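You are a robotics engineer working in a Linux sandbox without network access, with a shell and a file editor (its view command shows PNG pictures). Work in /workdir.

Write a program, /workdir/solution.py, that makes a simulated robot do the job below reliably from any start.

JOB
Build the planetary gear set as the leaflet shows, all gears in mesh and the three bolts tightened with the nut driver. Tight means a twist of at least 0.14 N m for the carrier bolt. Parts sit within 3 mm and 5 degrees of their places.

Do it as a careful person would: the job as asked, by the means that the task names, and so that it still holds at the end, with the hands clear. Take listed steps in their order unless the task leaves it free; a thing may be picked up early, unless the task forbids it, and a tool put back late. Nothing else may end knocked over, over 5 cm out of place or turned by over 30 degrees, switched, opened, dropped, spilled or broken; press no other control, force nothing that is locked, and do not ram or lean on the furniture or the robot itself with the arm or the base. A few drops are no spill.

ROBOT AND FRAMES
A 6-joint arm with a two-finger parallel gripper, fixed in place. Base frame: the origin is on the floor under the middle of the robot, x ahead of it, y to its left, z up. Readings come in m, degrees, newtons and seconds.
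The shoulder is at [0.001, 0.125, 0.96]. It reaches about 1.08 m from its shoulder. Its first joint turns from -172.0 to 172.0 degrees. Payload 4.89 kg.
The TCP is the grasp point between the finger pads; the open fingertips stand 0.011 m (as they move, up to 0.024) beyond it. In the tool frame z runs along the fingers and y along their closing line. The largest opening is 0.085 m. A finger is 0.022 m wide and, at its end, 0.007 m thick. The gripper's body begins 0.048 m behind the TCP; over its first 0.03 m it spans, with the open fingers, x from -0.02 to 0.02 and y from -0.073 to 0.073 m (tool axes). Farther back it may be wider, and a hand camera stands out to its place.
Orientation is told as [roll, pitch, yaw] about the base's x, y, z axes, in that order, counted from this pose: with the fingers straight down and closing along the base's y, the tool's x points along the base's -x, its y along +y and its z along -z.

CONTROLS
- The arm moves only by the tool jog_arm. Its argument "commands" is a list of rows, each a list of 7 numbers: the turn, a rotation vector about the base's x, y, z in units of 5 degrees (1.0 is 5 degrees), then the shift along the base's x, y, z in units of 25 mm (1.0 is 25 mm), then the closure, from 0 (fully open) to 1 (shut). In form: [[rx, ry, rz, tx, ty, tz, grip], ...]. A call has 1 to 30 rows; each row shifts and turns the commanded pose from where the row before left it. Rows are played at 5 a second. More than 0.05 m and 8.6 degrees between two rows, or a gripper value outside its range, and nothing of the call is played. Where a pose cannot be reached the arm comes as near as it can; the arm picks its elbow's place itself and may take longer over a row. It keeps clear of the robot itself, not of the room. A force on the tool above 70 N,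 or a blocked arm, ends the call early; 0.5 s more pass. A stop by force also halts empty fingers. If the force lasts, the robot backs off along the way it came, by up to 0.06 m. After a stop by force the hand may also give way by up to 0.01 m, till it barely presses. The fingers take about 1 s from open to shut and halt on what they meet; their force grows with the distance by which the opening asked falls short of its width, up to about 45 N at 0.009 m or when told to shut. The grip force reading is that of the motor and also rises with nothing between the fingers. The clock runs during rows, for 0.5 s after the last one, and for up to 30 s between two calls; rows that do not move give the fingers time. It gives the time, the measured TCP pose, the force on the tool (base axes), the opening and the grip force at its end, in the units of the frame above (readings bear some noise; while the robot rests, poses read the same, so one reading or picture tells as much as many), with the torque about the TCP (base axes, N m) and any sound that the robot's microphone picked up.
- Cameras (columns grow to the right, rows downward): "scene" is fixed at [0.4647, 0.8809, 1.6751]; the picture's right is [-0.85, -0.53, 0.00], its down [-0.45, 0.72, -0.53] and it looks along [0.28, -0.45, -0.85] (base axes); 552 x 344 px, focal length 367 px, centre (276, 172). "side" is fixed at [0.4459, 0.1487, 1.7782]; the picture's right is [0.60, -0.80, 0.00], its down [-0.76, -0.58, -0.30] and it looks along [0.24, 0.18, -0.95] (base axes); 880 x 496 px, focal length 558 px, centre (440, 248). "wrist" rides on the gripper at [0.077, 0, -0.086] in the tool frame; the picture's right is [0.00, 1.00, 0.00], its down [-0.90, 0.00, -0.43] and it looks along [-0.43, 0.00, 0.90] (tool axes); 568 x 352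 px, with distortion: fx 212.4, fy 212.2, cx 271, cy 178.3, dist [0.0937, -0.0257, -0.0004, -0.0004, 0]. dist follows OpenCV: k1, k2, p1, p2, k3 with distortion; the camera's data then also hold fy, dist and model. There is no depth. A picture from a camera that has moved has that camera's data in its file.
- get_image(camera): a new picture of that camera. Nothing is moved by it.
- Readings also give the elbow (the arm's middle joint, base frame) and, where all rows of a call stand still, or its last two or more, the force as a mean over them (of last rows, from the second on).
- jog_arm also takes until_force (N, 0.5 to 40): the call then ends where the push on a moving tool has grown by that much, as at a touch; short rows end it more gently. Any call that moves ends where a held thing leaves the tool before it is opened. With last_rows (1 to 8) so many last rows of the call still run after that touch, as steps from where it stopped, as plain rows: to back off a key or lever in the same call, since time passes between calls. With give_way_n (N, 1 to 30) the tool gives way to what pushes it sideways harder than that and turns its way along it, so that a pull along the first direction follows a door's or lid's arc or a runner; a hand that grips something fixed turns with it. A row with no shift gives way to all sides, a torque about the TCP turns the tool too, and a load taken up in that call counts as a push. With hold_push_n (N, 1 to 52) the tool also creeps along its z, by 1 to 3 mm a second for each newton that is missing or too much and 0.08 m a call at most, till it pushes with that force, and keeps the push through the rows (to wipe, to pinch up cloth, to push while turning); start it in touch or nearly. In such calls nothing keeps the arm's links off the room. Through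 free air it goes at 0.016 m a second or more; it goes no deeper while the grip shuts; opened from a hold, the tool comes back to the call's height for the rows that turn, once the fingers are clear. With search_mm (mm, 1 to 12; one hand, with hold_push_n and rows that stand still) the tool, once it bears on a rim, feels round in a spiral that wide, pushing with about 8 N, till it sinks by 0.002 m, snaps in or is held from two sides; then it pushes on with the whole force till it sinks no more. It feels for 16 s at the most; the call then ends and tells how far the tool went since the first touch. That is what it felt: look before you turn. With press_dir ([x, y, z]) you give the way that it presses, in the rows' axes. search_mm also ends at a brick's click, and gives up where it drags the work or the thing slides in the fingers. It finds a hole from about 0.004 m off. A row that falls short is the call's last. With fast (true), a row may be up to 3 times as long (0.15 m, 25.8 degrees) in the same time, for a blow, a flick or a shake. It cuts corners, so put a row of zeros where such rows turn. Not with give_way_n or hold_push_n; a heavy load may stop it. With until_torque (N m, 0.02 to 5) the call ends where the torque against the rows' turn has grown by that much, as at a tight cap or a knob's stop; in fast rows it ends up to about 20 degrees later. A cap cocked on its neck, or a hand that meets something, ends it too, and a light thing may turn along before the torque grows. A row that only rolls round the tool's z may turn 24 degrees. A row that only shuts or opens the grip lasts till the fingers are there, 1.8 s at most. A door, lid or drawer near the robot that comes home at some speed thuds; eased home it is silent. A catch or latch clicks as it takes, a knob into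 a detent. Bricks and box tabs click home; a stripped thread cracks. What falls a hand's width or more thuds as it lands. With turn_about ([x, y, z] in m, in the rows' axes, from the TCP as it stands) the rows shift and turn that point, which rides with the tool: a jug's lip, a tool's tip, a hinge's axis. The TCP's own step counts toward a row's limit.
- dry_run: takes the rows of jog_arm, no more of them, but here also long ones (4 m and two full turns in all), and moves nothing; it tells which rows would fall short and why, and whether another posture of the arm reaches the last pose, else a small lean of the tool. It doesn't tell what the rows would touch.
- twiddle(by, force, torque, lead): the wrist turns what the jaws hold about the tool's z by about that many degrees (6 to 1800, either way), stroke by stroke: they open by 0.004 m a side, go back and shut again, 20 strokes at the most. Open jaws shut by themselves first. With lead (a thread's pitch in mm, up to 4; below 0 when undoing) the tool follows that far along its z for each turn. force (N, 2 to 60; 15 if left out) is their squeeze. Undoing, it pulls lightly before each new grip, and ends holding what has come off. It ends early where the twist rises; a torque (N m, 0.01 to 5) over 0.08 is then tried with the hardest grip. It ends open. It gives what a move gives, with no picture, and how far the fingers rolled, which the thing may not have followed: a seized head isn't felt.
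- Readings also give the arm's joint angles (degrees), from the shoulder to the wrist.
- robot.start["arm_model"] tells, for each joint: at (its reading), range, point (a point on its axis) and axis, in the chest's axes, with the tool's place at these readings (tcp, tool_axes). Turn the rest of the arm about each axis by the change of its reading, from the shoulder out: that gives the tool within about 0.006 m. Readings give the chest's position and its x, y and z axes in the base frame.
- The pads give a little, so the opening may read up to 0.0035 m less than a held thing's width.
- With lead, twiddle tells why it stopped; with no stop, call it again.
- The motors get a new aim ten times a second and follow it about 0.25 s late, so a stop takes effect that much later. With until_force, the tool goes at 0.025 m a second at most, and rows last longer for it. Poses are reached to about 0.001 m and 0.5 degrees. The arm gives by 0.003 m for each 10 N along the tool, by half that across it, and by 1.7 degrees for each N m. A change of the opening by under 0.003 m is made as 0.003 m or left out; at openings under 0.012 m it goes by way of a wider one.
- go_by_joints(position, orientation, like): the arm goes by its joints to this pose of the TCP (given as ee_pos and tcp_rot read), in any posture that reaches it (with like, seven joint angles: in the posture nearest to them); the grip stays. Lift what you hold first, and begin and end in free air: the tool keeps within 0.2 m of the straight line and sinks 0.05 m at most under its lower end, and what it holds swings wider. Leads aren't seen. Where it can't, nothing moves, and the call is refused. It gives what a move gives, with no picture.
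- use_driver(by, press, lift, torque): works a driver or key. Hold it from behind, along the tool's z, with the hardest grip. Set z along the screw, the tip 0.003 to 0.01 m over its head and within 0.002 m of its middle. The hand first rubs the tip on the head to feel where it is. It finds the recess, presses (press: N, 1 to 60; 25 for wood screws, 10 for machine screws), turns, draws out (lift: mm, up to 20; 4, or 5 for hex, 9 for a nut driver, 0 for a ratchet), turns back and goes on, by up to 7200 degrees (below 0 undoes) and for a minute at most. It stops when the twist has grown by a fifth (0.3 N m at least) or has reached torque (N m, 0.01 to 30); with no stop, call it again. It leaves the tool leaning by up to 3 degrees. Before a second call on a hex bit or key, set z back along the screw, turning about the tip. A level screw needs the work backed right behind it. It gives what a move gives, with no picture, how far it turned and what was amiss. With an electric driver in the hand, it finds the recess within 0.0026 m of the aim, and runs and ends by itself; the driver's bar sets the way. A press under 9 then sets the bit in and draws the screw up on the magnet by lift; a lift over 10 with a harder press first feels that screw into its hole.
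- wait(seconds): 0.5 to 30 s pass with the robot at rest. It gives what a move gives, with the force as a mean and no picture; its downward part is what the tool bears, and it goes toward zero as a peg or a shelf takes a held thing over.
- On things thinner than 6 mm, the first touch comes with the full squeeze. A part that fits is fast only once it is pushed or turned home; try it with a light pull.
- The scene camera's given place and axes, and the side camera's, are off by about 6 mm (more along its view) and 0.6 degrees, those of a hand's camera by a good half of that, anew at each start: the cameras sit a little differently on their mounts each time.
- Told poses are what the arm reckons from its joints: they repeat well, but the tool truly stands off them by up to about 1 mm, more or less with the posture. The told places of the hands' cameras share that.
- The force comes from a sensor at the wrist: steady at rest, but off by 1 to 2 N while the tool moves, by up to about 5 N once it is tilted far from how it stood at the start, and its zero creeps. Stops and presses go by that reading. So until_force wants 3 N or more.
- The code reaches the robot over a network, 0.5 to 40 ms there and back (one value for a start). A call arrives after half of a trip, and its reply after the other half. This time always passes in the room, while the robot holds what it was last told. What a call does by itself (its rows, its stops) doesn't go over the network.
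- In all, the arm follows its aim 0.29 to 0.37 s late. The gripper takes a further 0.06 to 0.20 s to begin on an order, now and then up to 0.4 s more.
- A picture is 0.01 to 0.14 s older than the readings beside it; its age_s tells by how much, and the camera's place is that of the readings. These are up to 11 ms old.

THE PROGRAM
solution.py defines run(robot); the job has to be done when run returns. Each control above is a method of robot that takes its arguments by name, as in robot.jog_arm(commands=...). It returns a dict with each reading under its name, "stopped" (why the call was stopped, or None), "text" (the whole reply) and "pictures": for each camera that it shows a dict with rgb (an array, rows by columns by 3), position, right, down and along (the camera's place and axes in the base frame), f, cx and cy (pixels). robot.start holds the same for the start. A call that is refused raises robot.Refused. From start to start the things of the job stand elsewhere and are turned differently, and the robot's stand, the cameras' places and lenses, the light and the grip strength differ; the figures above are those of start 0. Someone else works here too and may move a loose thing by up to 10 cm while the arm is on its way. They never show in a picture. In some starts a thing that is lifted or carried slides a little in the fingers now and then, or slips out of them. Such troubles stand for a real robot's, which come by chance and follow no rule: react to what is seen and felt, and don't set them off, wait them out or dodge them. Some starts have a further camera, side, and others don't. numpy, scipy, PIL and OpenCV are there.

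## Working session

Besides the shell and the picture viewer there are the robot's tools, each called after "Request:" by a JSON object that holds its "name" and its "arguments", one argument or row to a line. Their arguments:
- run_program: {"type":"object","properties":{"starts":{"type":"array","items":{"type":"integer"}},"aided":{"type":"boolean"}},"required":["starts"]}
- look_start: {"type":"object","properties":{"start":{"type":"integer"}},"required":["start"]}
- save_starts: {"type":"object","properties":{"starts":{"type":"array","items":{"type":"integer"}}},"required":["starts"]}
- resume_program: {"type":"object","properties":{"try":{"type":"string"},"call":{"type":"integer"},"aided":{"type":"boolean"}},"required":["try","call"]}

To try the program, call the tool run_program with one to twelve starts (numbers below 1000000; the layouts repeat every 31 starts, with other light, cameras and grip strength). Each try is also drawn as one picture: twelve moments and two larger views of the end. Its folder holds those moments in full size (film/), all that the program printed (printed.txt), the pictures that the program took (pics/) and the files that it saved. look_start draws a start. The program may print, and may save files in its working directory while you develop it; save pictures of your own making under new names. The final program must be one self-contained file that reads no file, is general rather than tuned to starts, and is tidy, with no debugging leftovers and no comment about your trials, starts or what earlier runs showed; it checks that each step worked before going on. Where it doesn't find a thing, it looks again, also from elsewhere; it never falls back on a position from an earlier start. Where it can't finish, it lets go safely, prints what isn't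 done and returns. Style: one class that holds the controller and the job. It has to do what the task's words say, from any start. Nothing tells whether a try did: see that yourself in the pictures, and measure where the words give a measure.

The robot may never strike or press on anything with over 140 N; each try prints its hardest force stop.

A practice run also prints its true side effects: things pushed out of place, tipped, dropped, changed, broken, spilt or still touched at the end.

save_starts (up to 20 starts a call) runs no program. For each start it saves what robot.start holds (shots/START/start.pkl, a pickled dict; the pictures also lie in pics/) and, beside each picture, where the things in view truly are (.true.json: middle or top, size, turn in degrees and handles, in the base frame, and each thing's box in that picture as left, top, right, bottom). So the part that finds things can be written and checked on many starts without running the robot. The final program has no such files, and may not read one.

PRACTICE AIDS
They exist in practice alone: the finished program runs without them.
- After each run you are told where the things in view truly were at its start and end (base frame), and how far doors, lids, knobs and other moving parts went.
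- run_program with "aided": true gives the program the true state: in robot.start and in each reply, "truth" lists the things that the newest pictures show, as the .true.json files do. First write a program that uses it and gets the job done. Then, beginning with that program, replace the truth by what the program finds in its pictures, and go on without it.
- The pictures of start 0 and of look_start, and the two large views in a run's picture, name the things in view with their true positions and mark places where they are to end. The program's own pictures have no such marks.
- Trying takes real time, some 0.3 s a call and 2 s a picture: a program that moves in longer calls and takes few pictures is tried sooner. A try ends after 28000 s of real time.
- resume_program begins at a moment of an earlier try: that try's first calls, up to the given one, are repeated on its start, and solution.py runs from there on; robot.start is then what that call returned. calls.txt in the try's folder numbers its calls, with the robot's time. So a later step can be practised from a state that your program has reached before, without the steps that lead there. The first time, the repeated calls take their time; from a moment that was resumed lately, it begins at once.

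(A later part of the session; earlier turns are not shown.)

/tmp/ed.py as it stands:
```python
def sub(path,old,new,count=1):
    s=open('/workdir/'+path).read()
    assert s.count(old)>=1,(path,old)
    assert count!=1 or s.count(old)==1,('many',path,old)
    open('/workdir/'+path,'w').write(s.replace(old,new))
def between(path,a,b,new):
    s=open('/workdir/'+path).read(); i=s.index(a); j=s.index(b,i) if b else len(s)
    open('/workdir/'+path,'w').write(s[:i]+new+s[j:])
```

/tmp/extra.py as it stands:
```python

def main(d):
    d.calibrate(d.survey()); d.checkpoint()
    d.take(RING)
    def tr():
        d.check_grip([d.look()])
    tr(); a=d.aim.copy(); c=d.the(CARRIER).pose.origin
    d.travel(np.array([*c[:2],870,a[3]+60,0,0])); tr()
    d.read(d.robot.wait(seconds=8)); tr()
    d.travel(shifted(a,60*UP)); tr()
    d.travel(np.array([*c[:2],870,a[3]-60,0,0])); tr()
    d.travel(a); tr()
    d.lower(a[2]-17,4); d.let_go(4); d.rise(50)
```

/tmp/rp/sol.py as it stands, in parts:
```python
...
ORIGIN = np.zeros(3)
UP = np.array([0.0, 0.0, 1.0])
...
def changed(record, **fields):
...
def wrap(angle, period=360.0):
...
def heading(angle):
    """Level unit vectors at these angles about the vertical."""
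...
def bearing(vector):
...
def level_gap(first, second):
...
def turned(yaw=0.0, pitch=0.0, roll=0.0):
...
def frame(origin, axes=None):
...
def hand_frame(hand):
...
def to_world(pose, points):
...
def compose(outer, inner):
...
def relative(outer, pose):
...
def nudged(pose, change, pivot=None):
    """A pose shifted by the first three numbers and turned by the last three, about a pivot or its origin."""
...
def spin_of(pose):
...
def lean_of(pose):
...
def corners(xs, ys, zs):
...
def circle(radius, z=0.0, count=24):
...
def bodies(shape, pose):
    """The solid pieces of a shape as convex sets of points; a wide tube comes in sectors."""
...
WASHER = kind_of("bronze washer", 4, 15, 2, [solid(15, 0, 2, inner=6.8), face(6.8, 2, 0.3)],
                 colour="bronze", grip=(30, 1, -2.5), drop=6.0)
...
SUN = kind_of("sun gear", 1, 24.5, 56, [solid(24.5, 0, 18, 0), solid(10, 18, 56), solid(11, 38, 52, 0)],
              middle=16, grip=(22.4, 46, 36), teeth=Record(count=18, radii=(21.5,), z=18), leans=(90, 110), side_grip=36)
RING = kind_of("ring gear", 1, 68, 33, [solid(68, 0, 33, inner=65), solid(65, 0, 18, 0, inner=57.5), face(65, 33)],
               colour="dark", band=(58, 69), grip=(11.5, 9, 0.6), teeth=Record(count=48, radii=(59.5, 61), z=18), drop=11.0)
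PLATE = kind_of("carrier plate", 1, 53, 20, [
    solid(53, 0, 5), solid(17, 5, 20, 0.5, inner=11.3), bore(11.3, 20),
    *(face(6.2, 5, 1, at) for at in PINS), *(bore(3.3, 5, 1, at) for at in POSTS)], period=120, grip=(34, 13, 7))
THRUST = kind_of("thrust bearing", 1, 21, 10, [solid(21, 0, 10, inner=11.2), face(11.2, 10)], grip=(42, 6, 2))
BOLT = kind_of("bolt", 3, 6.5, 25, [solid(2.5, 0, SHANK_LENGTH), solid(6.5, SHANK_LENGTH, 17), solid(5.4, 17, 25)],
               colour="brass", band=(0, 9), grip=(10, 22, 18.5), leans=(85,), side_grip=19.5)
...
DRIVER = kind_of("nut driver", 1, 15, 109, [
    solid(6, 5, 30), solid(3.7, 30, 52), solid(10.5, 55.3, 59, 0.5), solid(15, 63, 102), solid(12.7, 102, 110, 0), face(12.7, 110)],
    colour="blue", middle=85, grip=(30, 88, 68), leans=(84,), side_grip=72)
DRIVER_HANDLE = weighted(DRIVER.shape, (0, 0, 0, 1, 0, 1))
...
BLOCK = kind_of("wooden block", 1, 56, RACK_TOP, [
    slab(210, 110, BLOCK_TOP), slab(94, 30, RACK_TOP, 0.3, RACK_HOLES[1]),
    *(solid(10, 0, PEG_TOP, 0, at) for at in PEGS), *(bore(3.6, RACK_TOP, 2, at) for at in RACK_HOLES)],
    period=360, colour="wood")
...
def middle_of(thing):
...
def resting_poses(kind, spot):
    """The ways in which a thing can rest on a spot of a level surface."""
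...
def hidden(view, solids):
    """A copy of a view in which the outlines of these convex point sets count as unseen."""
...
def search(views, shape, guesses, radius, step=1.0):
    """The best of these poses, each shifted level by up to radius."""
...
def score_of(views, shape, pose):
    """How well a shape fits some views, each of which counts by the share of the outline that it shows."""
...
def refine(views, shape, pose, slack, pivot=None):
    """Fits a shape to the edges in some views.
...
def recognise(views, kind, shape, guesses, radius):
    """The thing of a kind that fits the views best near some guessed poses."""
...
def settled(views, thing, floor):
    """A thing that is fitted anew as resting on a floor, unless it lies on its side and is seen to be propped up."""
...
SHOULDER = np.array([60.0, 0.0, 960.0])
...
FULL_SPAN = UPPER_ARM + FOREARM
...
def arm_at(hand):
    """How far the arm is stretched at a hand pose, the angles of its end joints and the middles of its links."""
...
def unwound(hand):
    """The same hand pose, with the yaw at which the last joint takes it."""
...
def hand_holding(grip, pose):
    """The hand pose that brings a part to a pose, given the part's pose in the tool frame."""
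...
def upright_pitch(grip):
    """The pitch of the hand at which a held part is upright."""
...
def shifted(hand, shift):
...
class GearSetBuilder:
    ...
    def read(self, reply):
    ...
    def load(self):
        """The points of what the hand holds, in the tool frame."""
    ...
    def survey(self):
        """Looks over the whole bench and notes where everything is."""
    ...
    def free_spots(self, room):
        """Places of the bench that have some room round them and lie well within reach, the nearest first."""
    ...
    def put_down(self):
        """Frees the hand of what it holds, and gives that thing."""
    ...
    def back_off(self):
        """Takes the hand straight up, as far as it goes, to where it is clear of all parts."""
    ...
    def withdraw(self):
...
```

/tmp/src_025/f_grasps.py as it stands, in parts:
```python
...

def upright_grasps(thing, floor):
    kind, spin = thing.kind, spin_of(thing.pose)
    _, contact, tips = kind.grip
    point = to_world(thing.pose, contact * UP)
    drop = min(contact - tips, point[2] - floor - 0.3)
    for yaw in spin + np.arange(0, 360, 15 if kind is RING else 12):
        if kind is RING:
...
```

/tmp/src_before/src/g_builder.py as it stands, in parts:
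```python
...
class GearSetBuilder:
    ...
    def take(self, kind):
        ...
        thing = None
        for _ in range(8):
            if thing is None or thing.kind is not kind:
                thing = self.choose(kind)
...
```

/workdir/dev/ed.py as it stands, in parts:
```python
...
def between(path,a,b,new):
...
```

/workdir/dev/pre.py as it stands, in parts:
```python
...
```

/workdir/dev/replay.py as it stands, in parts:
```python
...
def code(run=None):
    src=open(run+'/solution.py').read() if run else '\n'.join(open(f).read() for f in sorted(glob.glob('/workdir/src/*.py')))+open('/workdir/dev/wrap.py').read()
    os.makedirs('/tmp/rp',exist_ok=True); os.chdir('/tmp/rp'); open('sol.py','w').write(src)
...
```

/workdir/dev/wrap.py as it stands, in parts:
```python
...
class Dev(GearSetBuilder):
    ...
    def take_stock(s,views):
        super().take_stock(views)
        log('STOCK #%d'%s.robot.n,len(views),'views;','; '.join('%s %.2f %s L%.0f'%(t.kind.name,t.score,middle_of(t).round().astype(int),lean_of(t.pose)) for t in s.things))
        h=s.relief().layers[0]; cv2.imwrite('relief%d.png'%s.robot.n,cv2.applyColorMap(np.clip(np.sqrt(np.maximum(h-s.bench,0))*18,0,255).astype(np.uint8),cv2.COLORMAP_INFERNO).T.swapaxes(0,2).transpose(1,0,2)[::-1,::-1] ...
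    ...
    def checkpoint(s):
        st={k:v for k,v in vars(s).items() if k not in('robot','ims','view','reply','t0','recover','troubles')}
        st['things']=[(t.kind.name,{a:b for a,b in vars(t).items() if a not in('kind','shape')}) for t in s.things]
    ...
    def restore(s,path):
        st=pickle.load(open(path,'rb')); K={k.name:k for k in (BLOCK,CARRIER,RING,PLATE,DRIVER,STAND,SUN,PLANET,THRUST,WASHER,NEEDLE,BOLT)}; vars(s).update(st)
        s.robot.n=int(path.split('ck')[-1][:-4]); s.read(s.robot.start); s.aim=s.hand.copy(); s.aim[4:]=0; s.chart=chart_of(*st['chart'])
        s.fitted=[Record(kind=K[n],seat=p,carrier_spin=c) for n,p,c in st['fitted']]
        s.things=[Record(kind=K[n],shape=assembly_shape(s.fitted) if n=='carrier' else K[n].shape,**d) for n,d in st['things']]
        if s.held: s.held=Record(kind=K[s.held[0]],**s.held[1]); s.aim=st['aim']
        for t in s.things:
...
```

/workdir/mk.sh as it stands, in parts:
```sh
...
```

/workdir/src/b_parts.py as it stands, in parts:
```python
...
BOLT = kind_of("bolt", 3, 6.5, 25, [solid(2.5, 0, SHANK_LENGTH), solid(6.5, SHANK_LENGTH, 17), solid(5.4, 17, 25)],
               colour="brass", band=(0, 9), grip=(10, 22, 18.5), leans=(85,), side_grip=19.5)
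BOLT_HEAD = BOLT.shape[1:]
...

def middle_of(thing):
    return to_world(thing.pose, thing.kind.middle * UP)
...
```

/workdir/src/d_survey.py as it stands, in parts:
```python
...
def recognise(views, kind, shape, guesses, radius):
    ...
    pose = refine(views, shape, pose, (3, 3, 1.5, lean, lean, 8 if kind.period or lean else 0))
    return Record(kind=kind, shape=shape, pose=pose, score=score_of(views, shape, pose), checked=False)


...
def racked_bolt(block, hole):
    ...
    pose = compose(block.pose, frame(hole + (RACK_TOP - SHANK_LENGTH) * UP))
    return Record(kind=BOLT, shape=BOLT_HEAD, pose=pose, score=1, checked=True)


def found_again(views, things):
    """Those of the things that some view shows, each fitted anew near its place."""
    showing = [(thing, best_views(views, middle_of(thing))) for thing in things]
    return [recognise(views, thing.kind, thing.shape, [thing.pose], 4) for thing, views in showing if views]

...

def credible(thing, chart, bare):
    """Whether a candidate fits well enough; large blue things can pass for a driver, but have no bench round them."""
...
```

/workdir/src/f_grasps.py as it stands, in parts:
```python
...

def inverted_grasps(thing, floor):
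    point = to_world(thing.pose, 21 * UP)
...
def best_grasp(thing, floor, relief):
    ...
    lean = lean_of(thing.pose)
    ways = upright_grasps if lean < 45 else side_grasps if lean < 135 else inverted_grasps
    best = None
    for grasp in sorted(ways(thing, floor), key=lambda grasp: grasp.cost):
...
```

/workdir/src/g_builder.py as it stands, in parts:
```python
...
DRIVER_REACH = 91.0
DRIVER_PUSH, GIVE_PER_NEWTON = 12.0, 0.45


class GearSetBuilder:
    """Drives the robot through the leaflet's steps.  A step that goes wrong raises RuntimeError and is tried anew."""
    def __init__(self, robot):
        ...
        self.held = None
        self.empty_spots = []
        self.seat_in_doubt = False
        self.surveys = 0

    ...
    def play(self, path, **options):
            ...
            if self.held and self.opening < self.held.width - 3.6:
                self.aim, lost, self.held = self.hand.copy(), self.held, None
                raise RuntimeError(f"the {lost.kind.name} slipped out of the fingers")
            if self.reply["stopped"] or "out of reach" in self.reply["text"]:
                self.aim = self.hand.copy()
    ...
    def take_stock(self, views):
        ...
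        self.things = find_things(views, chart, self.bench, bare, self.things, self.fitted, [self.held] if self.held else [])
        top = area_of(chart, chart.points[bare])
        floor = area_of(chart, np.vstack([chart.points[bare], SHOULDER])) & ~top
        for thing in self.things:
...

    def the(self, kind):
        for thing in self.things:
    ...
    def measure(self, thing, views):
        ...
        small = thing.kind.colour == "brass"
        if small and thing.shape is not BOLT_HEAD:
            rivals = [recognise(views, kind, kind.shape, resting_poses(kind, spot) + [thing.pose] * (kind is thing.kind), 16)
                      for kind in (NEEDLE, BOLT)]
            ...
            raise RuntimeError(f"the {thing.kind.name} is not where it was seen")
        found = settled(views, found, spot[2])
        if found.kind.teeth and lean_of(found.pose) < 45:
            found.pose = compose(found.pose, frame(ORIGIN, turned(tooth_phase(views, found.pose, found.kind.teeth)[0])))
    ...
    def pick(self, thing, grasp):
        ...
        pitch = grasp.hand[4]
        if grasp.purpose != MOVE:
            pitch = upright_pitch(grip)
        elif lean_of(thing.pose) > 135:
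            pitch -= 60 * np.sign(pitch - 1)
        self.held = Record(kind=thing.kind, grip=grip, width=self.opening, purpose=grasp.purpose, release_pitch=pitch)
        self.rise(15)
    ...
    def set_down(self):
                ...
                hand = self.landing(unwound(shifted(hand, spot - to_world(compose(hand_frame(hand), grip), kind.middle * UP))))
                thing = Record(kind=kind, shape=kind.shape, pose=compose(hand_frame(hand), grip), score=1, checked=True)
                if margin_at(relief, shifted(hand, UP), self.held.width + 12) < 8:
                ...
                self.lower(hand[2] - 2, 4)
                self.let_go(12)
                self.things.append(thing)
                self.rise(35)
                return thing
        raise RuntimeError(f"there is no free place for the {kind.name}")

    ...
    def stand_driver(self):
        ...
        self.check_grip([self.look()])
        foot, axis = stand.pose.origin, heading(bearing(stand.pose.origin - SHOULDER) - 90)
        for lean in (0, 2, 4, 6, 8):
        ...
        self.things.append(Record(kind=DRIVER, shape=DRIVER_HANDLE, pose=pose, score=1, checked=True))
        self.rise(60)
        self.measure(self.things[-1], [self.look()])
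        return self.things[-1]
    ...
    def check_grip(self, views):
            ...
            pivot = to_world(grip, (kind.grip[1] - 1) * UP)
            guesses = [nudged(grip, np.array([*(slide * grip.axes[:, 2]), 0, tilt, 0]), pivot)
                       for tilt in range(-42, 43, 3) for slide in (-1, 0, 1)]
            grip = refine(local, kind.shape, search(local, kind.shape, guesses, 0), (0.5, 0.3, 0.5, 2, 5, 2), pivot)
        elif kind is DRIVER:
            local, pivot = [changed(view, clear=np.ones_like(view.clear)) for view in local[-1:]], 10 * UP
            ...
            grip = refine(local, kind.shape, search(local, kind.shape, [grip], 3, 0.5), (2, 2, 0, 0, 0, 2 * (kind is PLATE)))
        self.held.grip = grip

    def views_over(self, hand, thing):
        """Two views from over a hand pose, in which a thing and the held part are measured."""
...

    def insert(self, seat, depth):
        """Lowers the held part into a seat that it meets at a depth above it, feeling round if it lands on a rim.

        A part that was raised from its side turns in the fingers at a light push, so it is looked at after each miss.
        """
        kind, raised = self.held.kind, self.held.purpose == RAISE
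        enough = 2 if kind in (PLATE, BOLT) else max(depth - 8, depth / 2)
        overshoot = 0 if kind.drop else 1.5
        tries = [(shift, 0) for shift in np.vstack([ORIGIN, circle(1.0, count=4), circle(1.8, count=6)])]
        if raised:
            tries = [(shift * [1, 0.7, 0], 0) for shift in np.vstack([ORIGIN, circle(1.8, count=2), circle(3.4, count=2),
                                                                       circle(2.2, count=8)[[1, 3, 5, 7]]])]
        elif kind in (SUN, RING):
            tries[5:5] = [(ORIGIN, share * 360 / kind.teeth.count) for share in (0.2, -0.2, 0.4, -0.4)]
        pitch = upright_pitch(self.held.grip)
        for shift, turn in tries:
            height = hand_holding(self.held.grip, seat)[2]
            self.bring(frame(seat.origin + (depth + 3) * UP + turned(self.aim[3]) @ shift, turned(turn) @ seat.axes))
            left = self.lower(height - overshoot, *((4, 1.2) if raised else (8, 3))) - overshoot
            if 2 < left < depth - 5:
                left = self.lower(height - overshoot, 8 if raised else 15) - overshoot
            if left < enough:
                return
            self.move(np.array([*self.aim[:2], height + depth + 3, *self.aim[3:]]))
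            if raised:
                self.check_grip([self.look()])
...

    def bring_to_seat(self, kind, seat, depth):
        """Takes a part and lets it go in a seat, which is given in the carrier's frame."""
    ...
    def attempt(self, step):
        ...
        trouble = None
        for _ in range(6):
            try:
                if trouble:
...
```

```bash
cd /workdir; cat > /tmp/e6.py <<'E'
import sys; sys.path.insert(0,'/workdir/dev')
from ed import *
F='src/f_grasps.py'; B='src/g_builder.py'
sub(F,'''def upright_grasps(thing, floor):
    kind, spin = thing.kind, spin_of(thing.pose)
    _, contact, tips = kind.grip
    point = to_world(thing.pose, contact * UP)
    drop = min(contact - tips, point[2] - floor - 0.3)
''','''def leaning(pose, lean):
    """The pose of a driver in its stand, tipped toward the shoulder."""
    axis = heading(bearing(pose.origin - SHOULDER) - 90)
    return nudged(pose, np.concatenate([ORIGIN, lean * axis]), pose.origin + 16 * UP)


def upright_grasps(thing, floor):
    kind, spin = thing.kind, spin_of(thing.pose)
    _, contact, tips = kind.grip
    point = to_world(thing.pose, contact * UP)
    drop = min(contact - tips, point[2] - floor - 0.3)
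    for lean, turn in itertools.product((2, 4) if kind is DRIVER else (), (90, -90)):
        grasp, pose = grasp_of(thing, FIT, 15 * lean, point, drop, bearing(point - SHOULDER) + turn, 0), leaning(thing.pose, lean)
        yield changed(grasp, pose=pose, point=to_world(pose, contact * UP),
                      hand=hand_holding(relative(hand_frame(grasp.hand), thing.pose), pose))
''')
between(B,'''        foot, axis = stand.pose.origin, heading''','''        self.rise(60)
        self.measure(self.things[-1]''','''        for lean in (0, 2, 4, 6):
            seat = leaning(frame(stand.pose.origin), lean)
            hands = [hand_holding(self.held.grip, compose(seat, frame(ORIGIN, turned(spin)))) for spin in spins]
            if min(arm_at(shifted(hand, 60 * UP)).span for hand in hands) < FULL_SPAN - 6:
                break
        goal = self.way_to_seat(stand, relative(stand.pose, seat), spins)
        self.views_over(shifted(hand_holding(self.held.grip, compose(stand.pose, goal)), 55 * UP), stand)
        self.insert(compose(stand.pose, goal), 22)
        self.let_go(12)
        self.things.append(Record(kind=DRIVER, shape=DRIVER_HANDLE, pose=frame(stand.pose.origin), score=1, checked=True))
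''')
sub(B,'''                self.let_go(12)
                self.things.append(thing)
''','''                self.let_go(12)
                if lean_of(thing.pose) < 45:
                    thing.pose.axes = turned(spin_of(thing.pose))
                self.things.append(thing)
''')
between(B,'''    def insert(self, seat, depth):''','''    def bring_to_seat(''','''    def insert(self, seat, depth):
        """Lowers the held part into a seat that it meets at a depth above it, feeling round if it lands on a rim.

        A part that was raised from its side turns in the fingers at a light push, so it is lowered more gently.
        """
        kind, raised = self.held.kind, self.held.purpose == RAISE
        enough = 2 if kind in (PLATE, BOLT) else max(depth - 8, depth / 2)
        overshoot = 0 if kind.drop else 1.5
        tries = [(shift, 0) for shift in (LONG_SHIFTS if raised else ROUND_SHIFTS)]
        if kind in (SUN, RING):
            tries[5:5] = [(ORIGIN, share * 360 / kind.teeth.count) for share in (0.2, -0.2, 0.4, -0.4)]
        for shift, turn in tries:
            height = hand_holding(self.held.grip, seat)[2]
            self.bring(frame(seat.origin + (depth + 3) * UP + turned(self.aim[3]) @ shift, turned(turn) @ seat.axes))
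            left = self.lower(height - overshoot, *((4, 1.2) if raised else (8, 3))) - overshoot
            if 2 < left < depth - 5:
                left = self.lower(height - overshoot, 8 if raised else 15) - overshoot
            if left < enough:
                return
            self.move(np.array([*self.aim[:2], height + depth + 3, *self.aim[3:]]))
            if kind is DRIVER:
                self.check_grip([self.look()])
        raise RuntimeError(f"the {kind.name} doesn't go into its seat")

''')
sub(B,'''DRIVER_PUSH, GIVE_PER_NEWTON = 12.0, 0.45
''','''DRIVER_PUSH, GIVE_PER_NEWTON = 12.0, 0.45
ROUND_SHIFTS = np.vstack([ORIGIN, circle(1.0, count=4), circle(1.8, count=6), circle(3.0, count=10)])
LONG_SHIFTS = sorted([*corners(range(-6, 7, 2), (0,), (0,)), *corners(range(-3, 4, 2), (-1.4, 1.4), (0,))], key=np.linalg.norm)
''')
sub(B,'''            guesses = [nudged(grip, np.array([*(slide * grip.axes[:, 2]), 0, tilt, 0]), pivot)
                       for tilt in range(-42, 43, 3) for slide in (-1, 0, 1)]
            grip = refine(local, kind.shape, search(local, kind.shape, guesses, 0), (0.5, 0.3, 0.5, 2, 5, 2), pivot)
''','''            guesses = [nudged(grip, np.array([*(slide * grip.axes[:, 2]), skew, tilt, 0]), pivot)
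                       for tilt in range(-42, 43, 3) for slide in (-1, 0, 1) for skew in ((0, 6, -6) if kind is BOLT else (0,))]
            found = refine(local, kind.shape, search(local, kind.shape, guesses, 0), (0.5, 0.6, 0.5, 6, 5, 2), pivot)
            lead = score_of(local, kind.shape, found) - score_of(local, kind.shape, grip)
            grip = grip if kind is BOLT and self.held.seen and lead < 0.15 else found
''')
sub(B,'''        self.held.grip = grip

''','''        self.held.grip, self.held.seen = grip, True

''')
sub(B,'''purpose=grasp.purpose, release_pitch=pitch)''','''purpose=grasp.purpose, release_pitch=pitch, seen=False)''')
sub(B,'''        for _ in range(6):
            try:''','''        for _ in range(8):
            try:''')
E
python3 /tmp/e6.py; ./mk.sh dev; ls -la /tmp/*.pkl; ls -t /tmp/*.py | head -30; python3 - <<'E'
import pickle
E
grep -l bolts.pkl /tmp/*.py
```

```text
-rw-r--r-- 1 agent agent     12641 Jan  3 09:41 /tmp/bolts.pkl
-rw-r--r-- 1 agent agent 387237446 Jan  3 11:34 /tmp/drv.pkl
-rw-r--r-- 1 agent agent     11256 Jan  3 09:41 /tmp/held.pkl
-rw-r--r-- 1 agent agent       204 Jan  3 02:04 /tmp/m0.pkl
-rw-r--r-- 1 agent agent       196 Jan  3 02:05 /tmp/m18.pkl
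-rw-r--r-- 1 agent agent       204 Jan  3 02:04 /tmp/m60.pkl
-rw-r--r-- 1 agent agent 439108082 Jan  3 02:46 /tmp/o6.pkl
/tmp/e6.py
/tmp/t.py
/tmp/t1.py
/tmp/e5.py
/tmp/t3.py
/tmp/t2.py
/tmp/e4.py
/tmp/e3.py
/tmp/e2.py
/tmp/e1.py
/tmp/a.py
/tmp/ds2.py
/tmp/ds.py
/tmp/m.py
/tmp/ed.py
/tmp/g.py
/tmp/extra.py
/tmp/body.py
/tmp/t13.py
/tmp/t12.py
/tmp/t11.py
/tmp/t10.py
/tmp/t9.py
/tmp/t8.py
/tmp/t7.py
/tmp/t6.py
/tmp/t5.py
/tmp/t4.py
/tmp/m4.py
/tmp/m3.py
/tmp/ds.py
```

```bash
cd /workdir; rm /tmp/o6.pkl; cat /tmp/ds.py; python3 - <<'E'
import pickle
d=pickle.load(open('/tmp/bolts.pkl','rb')); print(len(d)); print(d[-1])
E
python3 - <<'E'
import sys; sys.path.insert(0,'/workdir/dev')
from replay import *
r,c=calls_of('026_start2')
T=[x[2]['truth'] for x in c if x[0]=='get_image'][3]
print([t for t in T if 'bolt' in t['name']])
E
```

```text
exec(open('/workdir/dev/pre.py').read())
import re,glob,os
out=[]
for r in sorted(glob.glob('/workdir/runs/02[345]_start*')):
    run=os.path.basename(r)
    if not os.path.exists(r+'/calls.pkl') or not os.path.exists(r+'/mount.pkl'): continue
    L=open(r+'/log.txt').read().split('\n')
    b=[l for l in L if l.startswith('CALIBRATED')]
    if not b: continue
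    bench=float(b[0].split(']')[1]); _,calls=calls_of(run)
    for i,l in enumerate(L):
        if l.startswith('MEASURE') and ' bolt ' in l:
            n=int(l.split()[1][1:]); m=np.array(l.split('[')[1].split(']')[0].split(),float); lean=float(l.split('lean ')[1].split()[0]); spin=float(l.split('spin ')[1].split()[0])
            if not 45<lean<135: continue
            nums=[n]; k=n-1
            while k>n-7 and len(nums)<3:
                if calls[k][0]=='get_image': nums.insert(0,k)
                elif len(calls[k][1].get('commands',[]))==1 : break
                k-=1
            T=[t for t in calls[n][2].get('truth') or [] if t['name']=='carrier bolt' and np.linalg.norm(np.array(t['centre'])*1000-m)<6]
            out.append(dict(run=run,nums=nums,m=m,lean=lean,spin=spin,bench=bench,truth=T[0] if T else None))
pickle.dump(out,open('/tmp/bolts.pkl','wb'))
print(len(out),sum(o['truth'] is not None for o in out))
for o in out:
    if o['truth']: t=o['truth']; print(o['run'],o['nums'],o['m'],o['lean'],o['spin'],'%.1f'%o['bench'],{k:v for k,v in t.items() if k in('centre','size','tilt','yaw','axes')})
print([o['truth'] for o in out if o['truth']][0])
72
{'run': '025_start9', 'nums': [412, 414], 'm': array([764.72, 633.98, 745.18]), 'lean': 84.4, 'spin': -58.0, 'bench': 739.0518365851012, 'truth': None}
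[{'name': 'carrier bolt', 'centre': [0.535, 0.395, 0.747], 'size': [0.013, 0.013, 0.025], 'yaw': -141.0, 'tilt': 90, 'foot_top_z': [0.74, 0.753]}]
```

```bash
cd /workdir; sed -i 's/02\[345\]_start/02[56]_start/; /^for o in out:/,$d' /tmp/ds.py; python3 /tmp/ds.py; cat > /tmp/t.py <<'E'
exec(open('/workdir/dev/pre.py').read())
D=pickle.load(open('/tmp/bolts.pkl','rb'))
def lying(kind,mid,floor,direction,lean):
    tipped = frame(-kind.middle * turned(0, lean)[:, 2], turned(0, lean))
    lift = -np.vstack(bodies(kind.shape, tipped))[:, 2].min()
    return compose(frame(np.array([*mid[:2],floor]) + lift * UP, turned(direction)), tipped)
for o in D:
    if not o['truth'] or o['truth']['centre'][2]>0.752: continue
    V=views_at(o['run'],o['nums']); spot=np.array([*o['m'][:2],o['bench']]); t=o['truth']; c=np.array(t['centre'])*1000
    a=recognise(V,BOLT,BOLT.shape,resting_poses(BOLT,spot),16); a2=settled(V,a,spot[2])
    d0=bearing(a.pose.axes[:,2])
    b=recognise(V,BOLT,BOLT.shape,[lying(BOLT,middle_of(a),spot[2],d0+dd,l) for dd in range(-15,16,5) for l in (76,90,102)],4); b2=settled(V,b,spot[2])
    f=lambda x:'%.2f L%3.0f d%4.0f e%.1f'%(x.score,lean_of(x.pose),bearing(x.pose.axes[:,2]),level_gap(middle_of(x),c))
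    print(o['run'][2:],o['nums'][-1],len(V),'T',t['tilt'],'|',f(a2),'|',f(b2),'<<' if abs(wrap(bearing(a2.pose.axes[:,2])-bearing(b2.pose.axes[:,2])))>3 else '')
E
python3 /tmp/t.py
```

```text
91 33
5_start11 414 2 T 90 | 0.50 L 76 d  40 e0.5 | 0.50 L 95 d  36 e0.3 <<
5_start11 428 2 T 90 | 0.58 L 76 d -58 e1.6 | 0.58 L 79 d -58 e1.6 
5_start11 688 3 T 76 | 0.56 L 72 d -99 e1.0 | 0.56 L 71 d -99 e0.9 
5_start11 733 3 T 76 | 0.49 L 80 d  97 e1.0 | 0.58 L 69 d  98 e0.5 
5_start12 379 2 T 90 | 0.59 L 79 d -27 e0.7 | 0.60 L 75 d -27 e0.6 
5_start13 454 2 T 90 | 0.67 L 83 d  34 e0.1 | 0.68 L 97 d  32 e0.3 
5_start13 468 2 T 102 | 0.57 L 86 d 115 e0.8 | 0.57 L 87 d 115 e0.8 
5_start15 404 3 T 90 | 0.54 L 89 d  27 e1.3 | 0.49 L 92 d  27 e1.2 
5_start15 409 2 T 90 | 0.59 L 83 d  28 e0.6 | 0.61 L 75 d  28 e0.7 
5_start15 416 3 T 90 | 0.53 L 88 d  30 e1.1 | 0.51 L 90 d  29 e1.2 
5_start15 432 3 T 90 | 0.60 L 90 d -43 e1.0 | 0.60 L 91 d -43 e1.0 
5_start2 369 2 T 90 | 0.60 L 83 d-135 e1.7 | 0.59 L 80 d-134 e1.8 
5_start3 511 2 T 90 | 0.65 L 88 d 136 e1.8 | 0.64 L 89 d 135 e1.8 
5_start3 528 3 T 96 | 0.54 L 79 d -88 e1.2 | 0.63 L 86 d -87 e0.8 
5_start7 378 3 T 90 | 0.58 L 89 d  27 e0.6 | 0.58 L 90 d  27 e0.6 
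5_start7 383 2 T 90 | 0.64 L 77 d  26 e0.4 | 0.64 L 75 d  26 e0.4 
5_start7 399 3 T 90 | 0.63 L 91 d 161 e0.7 | 0.62 L 92 d 161 e0.7 
5_start9 333 3 T 90 | 0.61 L 88 d 119 e0.9 | 0.59 L 91 d 119 e0.5 
6_start10 401 2 T 90 | 0.64 L 80 d 120 e0.9 | 0.63 L 78 d 121 e1.0 
6_start12 389 2 T 90 | 0.61 L 79 d -27 e0.8 | 0.62 L 75 d -26 e0.6 
6_start12 405 3 T 90 | 0.57 L 87 d -93 e0.5 | 0.61 L 83 d -92 e0.3 
6_start13 498 2 T 90 | 0.64 L 82 d  36 e0.5 | 0.64 L 83 d  36 e0.6 
6_start13 512 2 T 90 | 0.65 L 84 d 115 e1.3 | 0.66 L 79 d 115 e1.6 
6_start16 534 3 T 76 | 0.43 L 86 d -75 e1.2 | 0.51 L 74 d -76 e1.3 
6_start16 620 2 T 102 | 0.47 L 83 d  -5 e0.8 | 0.52 L104 d   2 e1.1 <<
6_start16 634 2 T 100 | 0.50 L 92 d -95 e1.8 | 0.54 L 86 d -95 e1.4 
6_start16 684 3 T 102 | 0.53 L 88 d -39 e2.5 | 0.52 L 85 d -38 e2.5 
6_start16 733 2 T 102 | 0.36 L 82 d  10 e1.2 | 0.52 L105 d   9 e0.9 
6_start16 747 2 T 96 | 0.62 L 82 d -77 e1.5 | 0.62 L 78 d -77 e1.6 
6_start2 440 2 T 90 | 0.60 L 79 d-133 e1.3 | 0.61 L 79 d-137 e1.4 <<
6_start3 347 2 T 90 | 0.63 L 89 d 135 e1.5 | 0.62 L 90 d 135 e1.6 
6_start3 362 2 T 90 | 0.65 L 83 d 123 e0.3 | 0.66 L 80 d 122 e0.2 
6_start8 414 3 T 76 | 0.52 L 84 d -50 e0.2 | 0.61 L 74 d -48 e0.2 
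```

```bash
cd /workdir; cat > /tmp/e7.py <<'E'
import sys; sys.path.insert(0,'/workdir/dev')
from ed import *
P='src/b_parts.py'; S='src/d_survey.py'; F='src/f_grasps.py'; B='src/g_builder.py'
sub(P,'leans=(85,), side_grip=19.5','leans=(76, 88, 102), side_grip=19.5')
sub(P,'''def middle_of(thing):''','''def thing_of(kind, shape, pose, score=1.0, checked=True, fallen=False):
    """A thing on the bench; it is checked once seen from near by, and fallen if it lies on other things."""
    return Record(kind=kind, shape=shape, pose=pose, score=score, checked=checked, fallen=fallen)


def middle_of(thing):''')
s=open('/workdir/'+P).read()
open('/workdir/'+P,'w').write(s.rstrip('\n')+'''


def fallen_poses(kind, spot):
    """The ways in which a thing can lie on others, with the middle of its top over a spot of the bench."""
    leans = np.degrees(np.arcsin(np.array([6, 12, 18, 23]) / max(kind.radius, 28)))
    tilts = [turned(), *(turned(direction, lean) for lean in leans for direction in range(0, 360, 30))]
    return [frame(spot + lift * UP + kind.height * (UP - axes[:, 2]), axes) for axes in tilts for lift in range(2, 45, 6)]
''')
sub(S,'''    return Record(kind=kind, shape=shape, pose=pose, score=score_of(views, shape, pose), checked=False)
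''','''    return thing_of(kind, shape, pose, score_of(views, shape, pose), checked=False)


def recognise_fallen(views, kind, spot, radius):
    """The thing of a kind that fits the views best as lying on others near a spot of the bench."""
    shape = [piece for piece in kind.shape if not piece.middle.any()]
    pose = search(views, shape, fallen_poses(kind, spot), radius, radius / 10)
    for _ in range(2):
        pose = refine(views, shape, pose, (3, 3, 4, 8, 8, 0), to_world(pose, kind.height * UP))
    return thing_of(kind, shape, pose, score_of(views, shape, pose), checked=False, fallen=True)
''')
sub(S,'''    return Record(kind=BOLT, shape=BOLT_HEAD, pose=pose, score=1, checked=True)
''','''    return thing_of(BOLT, BOLT_HEAD, pose)
''')
sub(S,'''    showing = [(thing, best_views(views, middle_of(thing))) for thing in things]
''','''    showing = [(thing, best_views(views, middle_of(thing))) for thing in things if not thing.fallen]
''')
sub(S,'''def credible(thing''','''def find_fallen(views, chart, bare, kind, place, others):
    """What may be a part that has slipped out over a place and lies on other things; the others of its kind are ignored."""
    views, best = [hidden(view, others) for view in views], thing_of(kind, kind.shape, frame(place), 0)
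    spots = place + corners(range(-168, 169, 28), range(-168, 169, 28), (0,))
    for spot in sorted(spots, key=lambda spot: level_gap(spot, place)):
        showing = best_views(views, spot + kind.height * UP, 3)
        if best.score < 0.6 and showing and look_up(chart, bare, spot + circle(sum(kind.band) / 2)).mean() < 0.6:
            best = max(best, recognise_fallen(showing, kind, spot, 20), key=lambda thing: thing.score)
    return best


def credible(thing''')
sub(F,'''def inverted_grasps(''','''def fallen_grasps(thing, floor):
    """Ways to take a tilted thing, with the closing line across its axis, so that it can be set down level."""
    for grasp in upright_grasps(thing, floor):
        skew = abs(heading(grasp.hand[3] + 90) @ thing.pose.axes[:, 2])
        pitch = upright_pitch(relative(hand_frame(grasp.hand), thing.pose))
        if skew < 0.2 and abs(pitch) < 45:
            yield changed(grasp, purpose=MOVE, cost=100 * skew + abs(pitch) + abs(grasp.hand[4]) / 2)


def inverted_grasps(''')
sub(F,'''    ways = upright_grasps if lean < 45 else side_grasps if lean < 135 else inverted_grasps
''','''    ways = fallen_grasps if thing.fallen else upright_grasps if lean < 45 else side_grasps if lean < 135 else inverted_grasps
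''')
sub(B,'''thing = Record(kind=kind, shape=kind.shape, pose=compose(hand_frame(hand), grip), score=1, checked=True)''','''thing = thing_of(kind, kind.shape, compose(hand_frame(hand), grip))''')
sub(B,'''Record(kind=DRIVER, shape=DRIVER_HANDLE, pose=frame(stand.pose.origin), score=1, checked=True)''','''thing_of(DRIVER, DRIVER_HANDLE, frame(stand.pose.origin))''')
sub(B,'''        if grasp.purpose != MOVE:
            pitch = upright''','''        if grasp.purpose != MOVE or thing.fallen:
            pitch = upright''')
sub('dev/wrap.py',"s.things=[Record(kind=K[n],shape=assembly_shape(s.fitted) if n=='carrier' else K[n].shape,**d) for n,d in st['things']]","s.things=[Record(kind=K[n],shape=assembly_shape(s.fitted) if n=='carrier' else K[n].shape,**{'fallen':False,**d}) for n,d in st['things']]")
sub('dev/wrap.py',"s.held=Record(kind=K[s.held[0]],**s.held[1])","s.held=Record(kind=K[s.held[0]],**{'seen':False,**s.held[1]})")
E
python3 /tmp/e7.py; grep '#239 \|#238 ' runs/026_start6/log.txt | cut -c1-200; cat > /tmp/t.py <<'E'
exec(open('/workdir/dev/pre.py').read())
import time
d=dev_at('026_start6',317)
for end in (354,386):
    V=sv('026_start6',end); bench=ROOM.points[d.bench_seen]
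    chart = chart_of(bench.min(axis=0) - 80, bench.max(axis=0) + 80, 2.0); bare = bare_bench(V, chart, d.bench)
    c=d.the(CARRIER); others=[p for f in d.fitted if f.kind is PLANET for p in bodies(PLANET.shape,compose(c.pose,f.seat))]
    rf=recognise_fallen
    def spy(*a):
        r=rf(*a); print('%.2f'%r.score,middle_of(r).round(),'L%.0f'%lean_of(r.pose),end='; '); return r
    G['recognise_fallen']=spy
    t=time.time(); f=find_fallen(V,chart,bare,PLANET,np.array([450,-570,d.bench]),others); print('\n',len(V),time.time()-t,f.score,middle_of(f),lean_of(f.pose))
E
python3 /tmp/t.py
```

```text
   #238 jog 3  t=468 [ 308.9 -539.3  780.8] [-62.9  -0.2   0. ] F [-0.9, -0.3, -1.5] M [0.01, -0.13, 0.0] op 41.4 43.9    
   #239 jog 17  t=470 [ 452.9 -559.9  831.8] [-46.2   0.   -0.3] F [-1.4, 0.0, 0.2] M [-0.01, -0.18, 0.02] op 10.7 1.3 stopped in row 8: the held thing left the tool   
TROUBLE #239 RuntimeError('the planet gear slipped out of the fingers') in ['fit', 'bring_to_seat', 'views_over', 'look_from', 'travel', 'follow', 'play']
0.38 [ 413. -533.  785.] L9; 0.70 [ 394. -558.  760.] L39; 
 16 4.9866087436676025 0.7015223609986153 [ 394.08 -558.22  759.78] 39.111325117526185
0.25 [ 412. -536.  784.] L20; 0.66 [ 394. -558.  759.] L39; 
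 31 5.490889549255371 0.6630341786455853 [ 393.87 -558.3   759.17] 38.63839966739298
```

```bash
cd /workdir; cat > /tmp/e8.py <<'E'
import sys; sys.path.insert(0,'/workdir/dev')
from ed import *
P='src/b_parts.py'; S='src/d_survey.py'; F='src/f_grasps.py'; B='src/g_builder.py'
sub(B,'''        self.empty_spots = []
''','''        self.empty_spots = []
        self.slip = None
''')
sub(B,'''                self.aim, lost, self.held = self.hand.copy(), self.held, None
                raise RuntimeError(f"the {lost.kind.name} slipped out of the fingers")
''','''                self.slip = Record(kind=self.held.kind, place=np.array([*self.hand[:2], self.bench]))
                self.aim, self.held = self.hand.copy(), None
                raise RuntimeError(f"the {self.slip.kind.name} slipped out of the fingers")
''')
sub(B,'''        top = area_of(chart, chart.points[bare])
''','''        if self.slip and self.slip.kind.colour not in ("brass", "blue"):
            self.seek_fallen(views, chart, bare)
        top = area_of(chart, chart.points[bare])
''')
sub(B,'''    def the(self, kind):''','''    def seek_fallen(self, views, chart, bare):
        """Looks on top of the other things for the part that slipped out, unless all of its kind are accounted for."""
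        kind = self.slip.kind
        sure = [thing.pose for thing in self.things if thing.kind is kind and thing.score > 0.55]
        sure += [compose(self.the(CARRIER).pose, part.seat) for part in self.fitted if part.kind is kind]
        if self.held or len(sure) >= kind.count:
            return
        views = [hidden(view, [points for pose in sure for points in bodies(kind.shape, pose)]) for view in views]
        found = find_fallen(views, chart, bare, kind, self.slip.place)
        rivals = [thing for thing in self.things if thing.kind is kind and overlap(thing, found)]
        if found.score > max([0.35] + [rival.score + 0.05 for rival in rivals]):
            self.things = [thing for thing in self.things if all(thing is not rival for rival in rivals)] + [found]

    def the(self, kind):''')
between(S,'def find_fallen(','    spots = place +','''def find_fallen(views, chart, bare, kind, place):
    """What looks most like a part that has slipped out over a place and lies on other things."""
    best = thing_of(kind, kind.shape, frame(place), 0)
''')
sub(B,'''        if small and thing.shape is not BOLT_HEAD:
''','''        if thing.fallen:
            top = to_world(thing.pose, thing.kind.height * UP)
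            rivals = [recognise_fallen(views, thing.kind, np.array([*top[:2], self.bench]), 8)]
        elif small and thing.shape is not BOLT_HEAD:
''')
sub(B,'''        found = settled(views, found, spot[2])
''','''        if not found.fallen:
            found = settled(views, found, spot[2])
''')
sub('dev/wrap.py',"s.robot.n=int(path","s.slip=None; s.robot.n=int(path")
sub('dev/wrap.py',"'t0','recover','troubles')}","'t0','recover','troubles','slip')}")
sub('dev/wrap.py',"'%s %.2f %s L%.0f'%(t.kind.name,t.score,middle_of(t).round().astype(int),lean_of(t.pose))","'%s %.2f %s L%.0f%s'%(t.kind.name,t.score,middle_of(t).round().astype(int),lean_of(t.pose),' FALLEN'*t.fallen)")
E
python3 /tmp/e8.py; cat >> dev/wrap.py <<'E'
def drop(d,kind,at,height=64,yaw=None):
    """practice only: takes a part, lets it fall over a place, and has the program fetch it again"""
    log('DROPTEST',kind.name,at)
    if d.attempt(lambda: d.take(kind)): log('DROPTEST no take'); return
    hand=d.aim.copy(); hand[4:]=0; hand[3]=bearing(at-SHOULDER) if yaw is None else yaw
    hand=shifted(hand,(at-to_world(compose(hand_frame(hand),d.held.grip),kind.middle*UP))*[1,1,0])
    d.travel(shifted(d.landing(unwound(hand)),height*UP)); d.let_go(14); d.robot.wait(seconds=2)
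    d.slip=Record(kind=kind,place=np.array([*d.hand[:2],d.bench])+[40,30,0]); first=[1]
    def step():
        if first: first.pop(); raise RuntimeError('test drop')
        d.take(kind)
    r=GearSetBuilder.attempt(d,step) if False else d.attempt(step)
    log('DROPTEST result',kind.name,r); d.troubles=0
    if d.held: d.attempt(d.put_down)
E
grep '^CK\|^STOCK' runs/026_start2/log.txt | head -3 | cut -c1-900;  grep '^CK\|^STOCK' runs/026_start10/log.txt | head -3 | cut -c1-900; grep '^CK' runs/026_start2/log.txt | tr '\n' ' '; grep '^CK' runs/026_start10/log.txt | tr '\n' ' '
```

```text
STOCK #34 16 views; wooden block 0.63 [666 468 749] L0; carrier 0.74 [669 255 750] L0; carrier plate 0.63 [830 550 744] L0; ring gear 0.60 [788  35 753] L0; nut driver 0.64 [ 726 -142  821] L0; thrust bearing 0.94 [626  22 738] L0; planet gear 0.81 [865 220 745] L0; planet gear 0.78 [ 576 -144  744] L0; planet gear 0.76 [567 117 744] L0; sun gear 0.76 [829 334 748] L0; bronze washer 0.84 [699 539 753] L0; bronze washer 0.82 [695 491 752] L0; bronze washer 0.81 [691 443 753] L0; bronze washer 0.80 [687 395 752] L0; needle bearing 0.78 [538 255 747] L0; needle bearing 0.73 [580 646 745] L0; needle bearing 0.71 [546 500 747] L0; bolt 0.45 [535 395 744] L83; bolt 0.38 [525 209 742] L90; needle bearing 0.32 [ 755 -138  747] L0; needle bearing 0.30 [ 699 -146  747] L0
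STOCK #46 16 views; wooden block 0.81 [665 469 755] L0; carrier 0.74 [671 255 758] L0; ring gear 0.73 [790  36 755] L0; carrier plate 0.65 [831 549 751] L0; nut driver 0.78 [ 727 -142  824] L0; driver's stand 0.34 [ 727 -143  752] L0; thrust bearing 0.94 [627  21 745] L0; planet gear 0.94 [867 220 749] L0; planet gear 0.88 [ 577 -145  747] L0; planet gear 0.84 [568 116 749] L0; sun gear 0.79 [830 334 755] L0; bronze washer 0.86 [700 538 761] L0; bronze washer 0.84 [691 443 760] L0; bronze washer 0.82 [695 490 760] L0; bronze washer 0.82 [687 395 758] L0; needle bearing 0.86 [538 254 749] L0; needle bearing 0.81 [545 499 750] L0; needle bearing 0.75 [580 646 750] L0; bolt 0.49 [536 396 747] L79; bolt 0.49 [830 401 749] L84; bolt 0.44 [526 209 748] L80; bolt 0.23 [613 435 756] L85; bolt 0.22 [697 569 751] L93
CK 46
STOCK #35 16 views; wooden block 0.82 [623 587 752] L0; carrier 0.79 [831 315 754] L0; ring gear 0.77 [725 125 754] L0; carrier plate 0.72 [837 606 747] L0; nut driver 0.75 [780 -17 821] L0; driver's stand 0.29 [779 -18 751] L0; thrust bearing 0.92 [520 292 742] L0; planet gear 0.86 [625 -15 747] L0; planet gear 0.85 [599 233 747] L0; planet gear 0.83 [556  -5 747] L0; sun gear 0.64 [587 366 753] L0; bronze washer 0.89 [659 520 758] L0; bronze washer 0.89 [653 567 757] L0; bronze washer 0.84 [648 615 757] L0; bronze washer 0.80 [642 662 757] L0; needle bearing 0.84 [532 366 748] L0; needle bearing 0.64 [874 501 748] L0; needle bearing 0.61 [552 530 749] L84; bolt 0.47 [695 437 746] L79; bolt 0.45 [726 386 745] L80; bolt 0.42 [518 523 745] L87; needle bearing 0.23 [580 494 757] L92; needle bearing 0.23 [618 701 753] L100; bolt 0.22 [577 547 755] L87
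STOCK #47 16 views; wooden block 0.82 [623 588 755] L0; carrier 0.79 [831 316 757] L0; ring gear 0.76 [726 125 755] L0; carrier plate 0.73 [837 607 750] L0; nut driver 0.77 [780 -17 823] L0; driver's stand 0.27 [779 -18 750] L0; thrust bearing 0.91 [520 293 745] L0; planet gear 0.87 [626 -14 748] L0; planet gear 0.86 [600 234 748] L0; planet gear 0.83 [557  -5 749] L0; sun gear 0.64 [587 367 755] L0; bronze washer 0.89 [659 520 759] L0; bronze washer 0.89 [653 568 759] L0; bronze washer 0.84 [648 615 759] L0; bronze washer 0.80 [641 663 760] L0; needle bearing 0.84 [532 367 749] L0; needle bearing 0.68 [875 502 750] L0; needle bearing 0.62 [550 530 750] L76; bolt 0.52 [695 437 747] L75; bolt 0.49 [726 386 747] L76; bolt 0.43 [518 523 747] L86; bolt 0.32 [667 648 752] L89; needle bearing 0.22 [587 497 756] L99
CK 47
CK 46 CK 65 CK 84 CK 105 CK 129 CK 148 CK 168 CK 187 CK 206 CK 225 CK 244 CK 263 CK 284 CK 317 CK 435 CK 473 CK 511 CK 576 CK 614 CK 662 CK 698 CK 717 CK 47 CK 66 CK 85 CK 104 CK 123 CK 142 CK 175 CK 208 CK 227 CK 246 CK 265 CK 284 CK 310 CK 343 CK 395 CK 434 CK 500 CK 548 CK 590 CK 687 CK 697 CK 716 
```

```bash
cd /workdir; python3 - <<'E'
import sys; sys.path.insert(0,'/workdir/dev')
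from ed import *
sub('dev/wrap.py',"""        d.take(kind)
    r=GearSetBuilder.attempt(d,step) if False else d.attempt(step)
""","""        d.take(kind)
    d.candidates=lambda k: sorted([t for t in d.things if t.kind is k],key=lambda t:level_gap(middle_of(t),at))[:1]
    r=d.attempt(step); del d.candidates
""")
sub('dev/wrap.py',"    if d.held: d.attempt(d.put_down)\n","    if d.held: d.attempt(lambda: d.held and d.put_down())\n")
E
cat > /tmp/drops.py <<'E'

def main(d):
    global MAXT; MAXT=5
    S=int(os.getcwd().split('start')[-1])
    d.attempt(lambda: d.calibrate(d.survey()))
    SC={2:[(PLANET,BLOCK,(0,-56,0)),(PLANET,CARRIER,(20,10,0)),(WASHER,None,0)],
        10:[(RING,BLOCK,(0,-75,0)),(RING,CARRIER,(18,10,0)),(PLATE,THRUST,(35,0,0))],
        8:[(DRIVER,None,0),(DRIVER,PLATE,(50,0,0))],
        3:[(SUN,PLATE,(58,0,0)),(SUN,RING,(74,0,0)),(THRUST,RING,(70,0,0))],
        12:[(DRIVER,CARRIER,(30,20,0)),(SUN,CARRIER,(20,20,0))],
        7:[(SUN,BLOCK,(0,-62,0)),(PLATE,CARRIER,(14,8,0)),(WASHER,BLOCK,(0,-20,0))],
        9:[(DRIVER,None,0),(PLANET,RING,(60,0,0)),(THRUST,CARRIER,(25,0,0))]}
    for kind,over,off in SC[S]:
        try:
            at=to_world(d.the(over).pose,off) if over else d.free_spots(70)[0]
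            drop(d,kind,at)
        except (SystemError,RuntimeError) as e:
            log('DROPTEST FAILED',kind.name,repr(e)); d.troubles=0; vars(d).pop('candidates',0)
            if d.held: d.let_go(12)
            d.back_off()
    d.withdraw()
E
./mk.sh dev /tmp/drops.py
```

```text
(no output)
```

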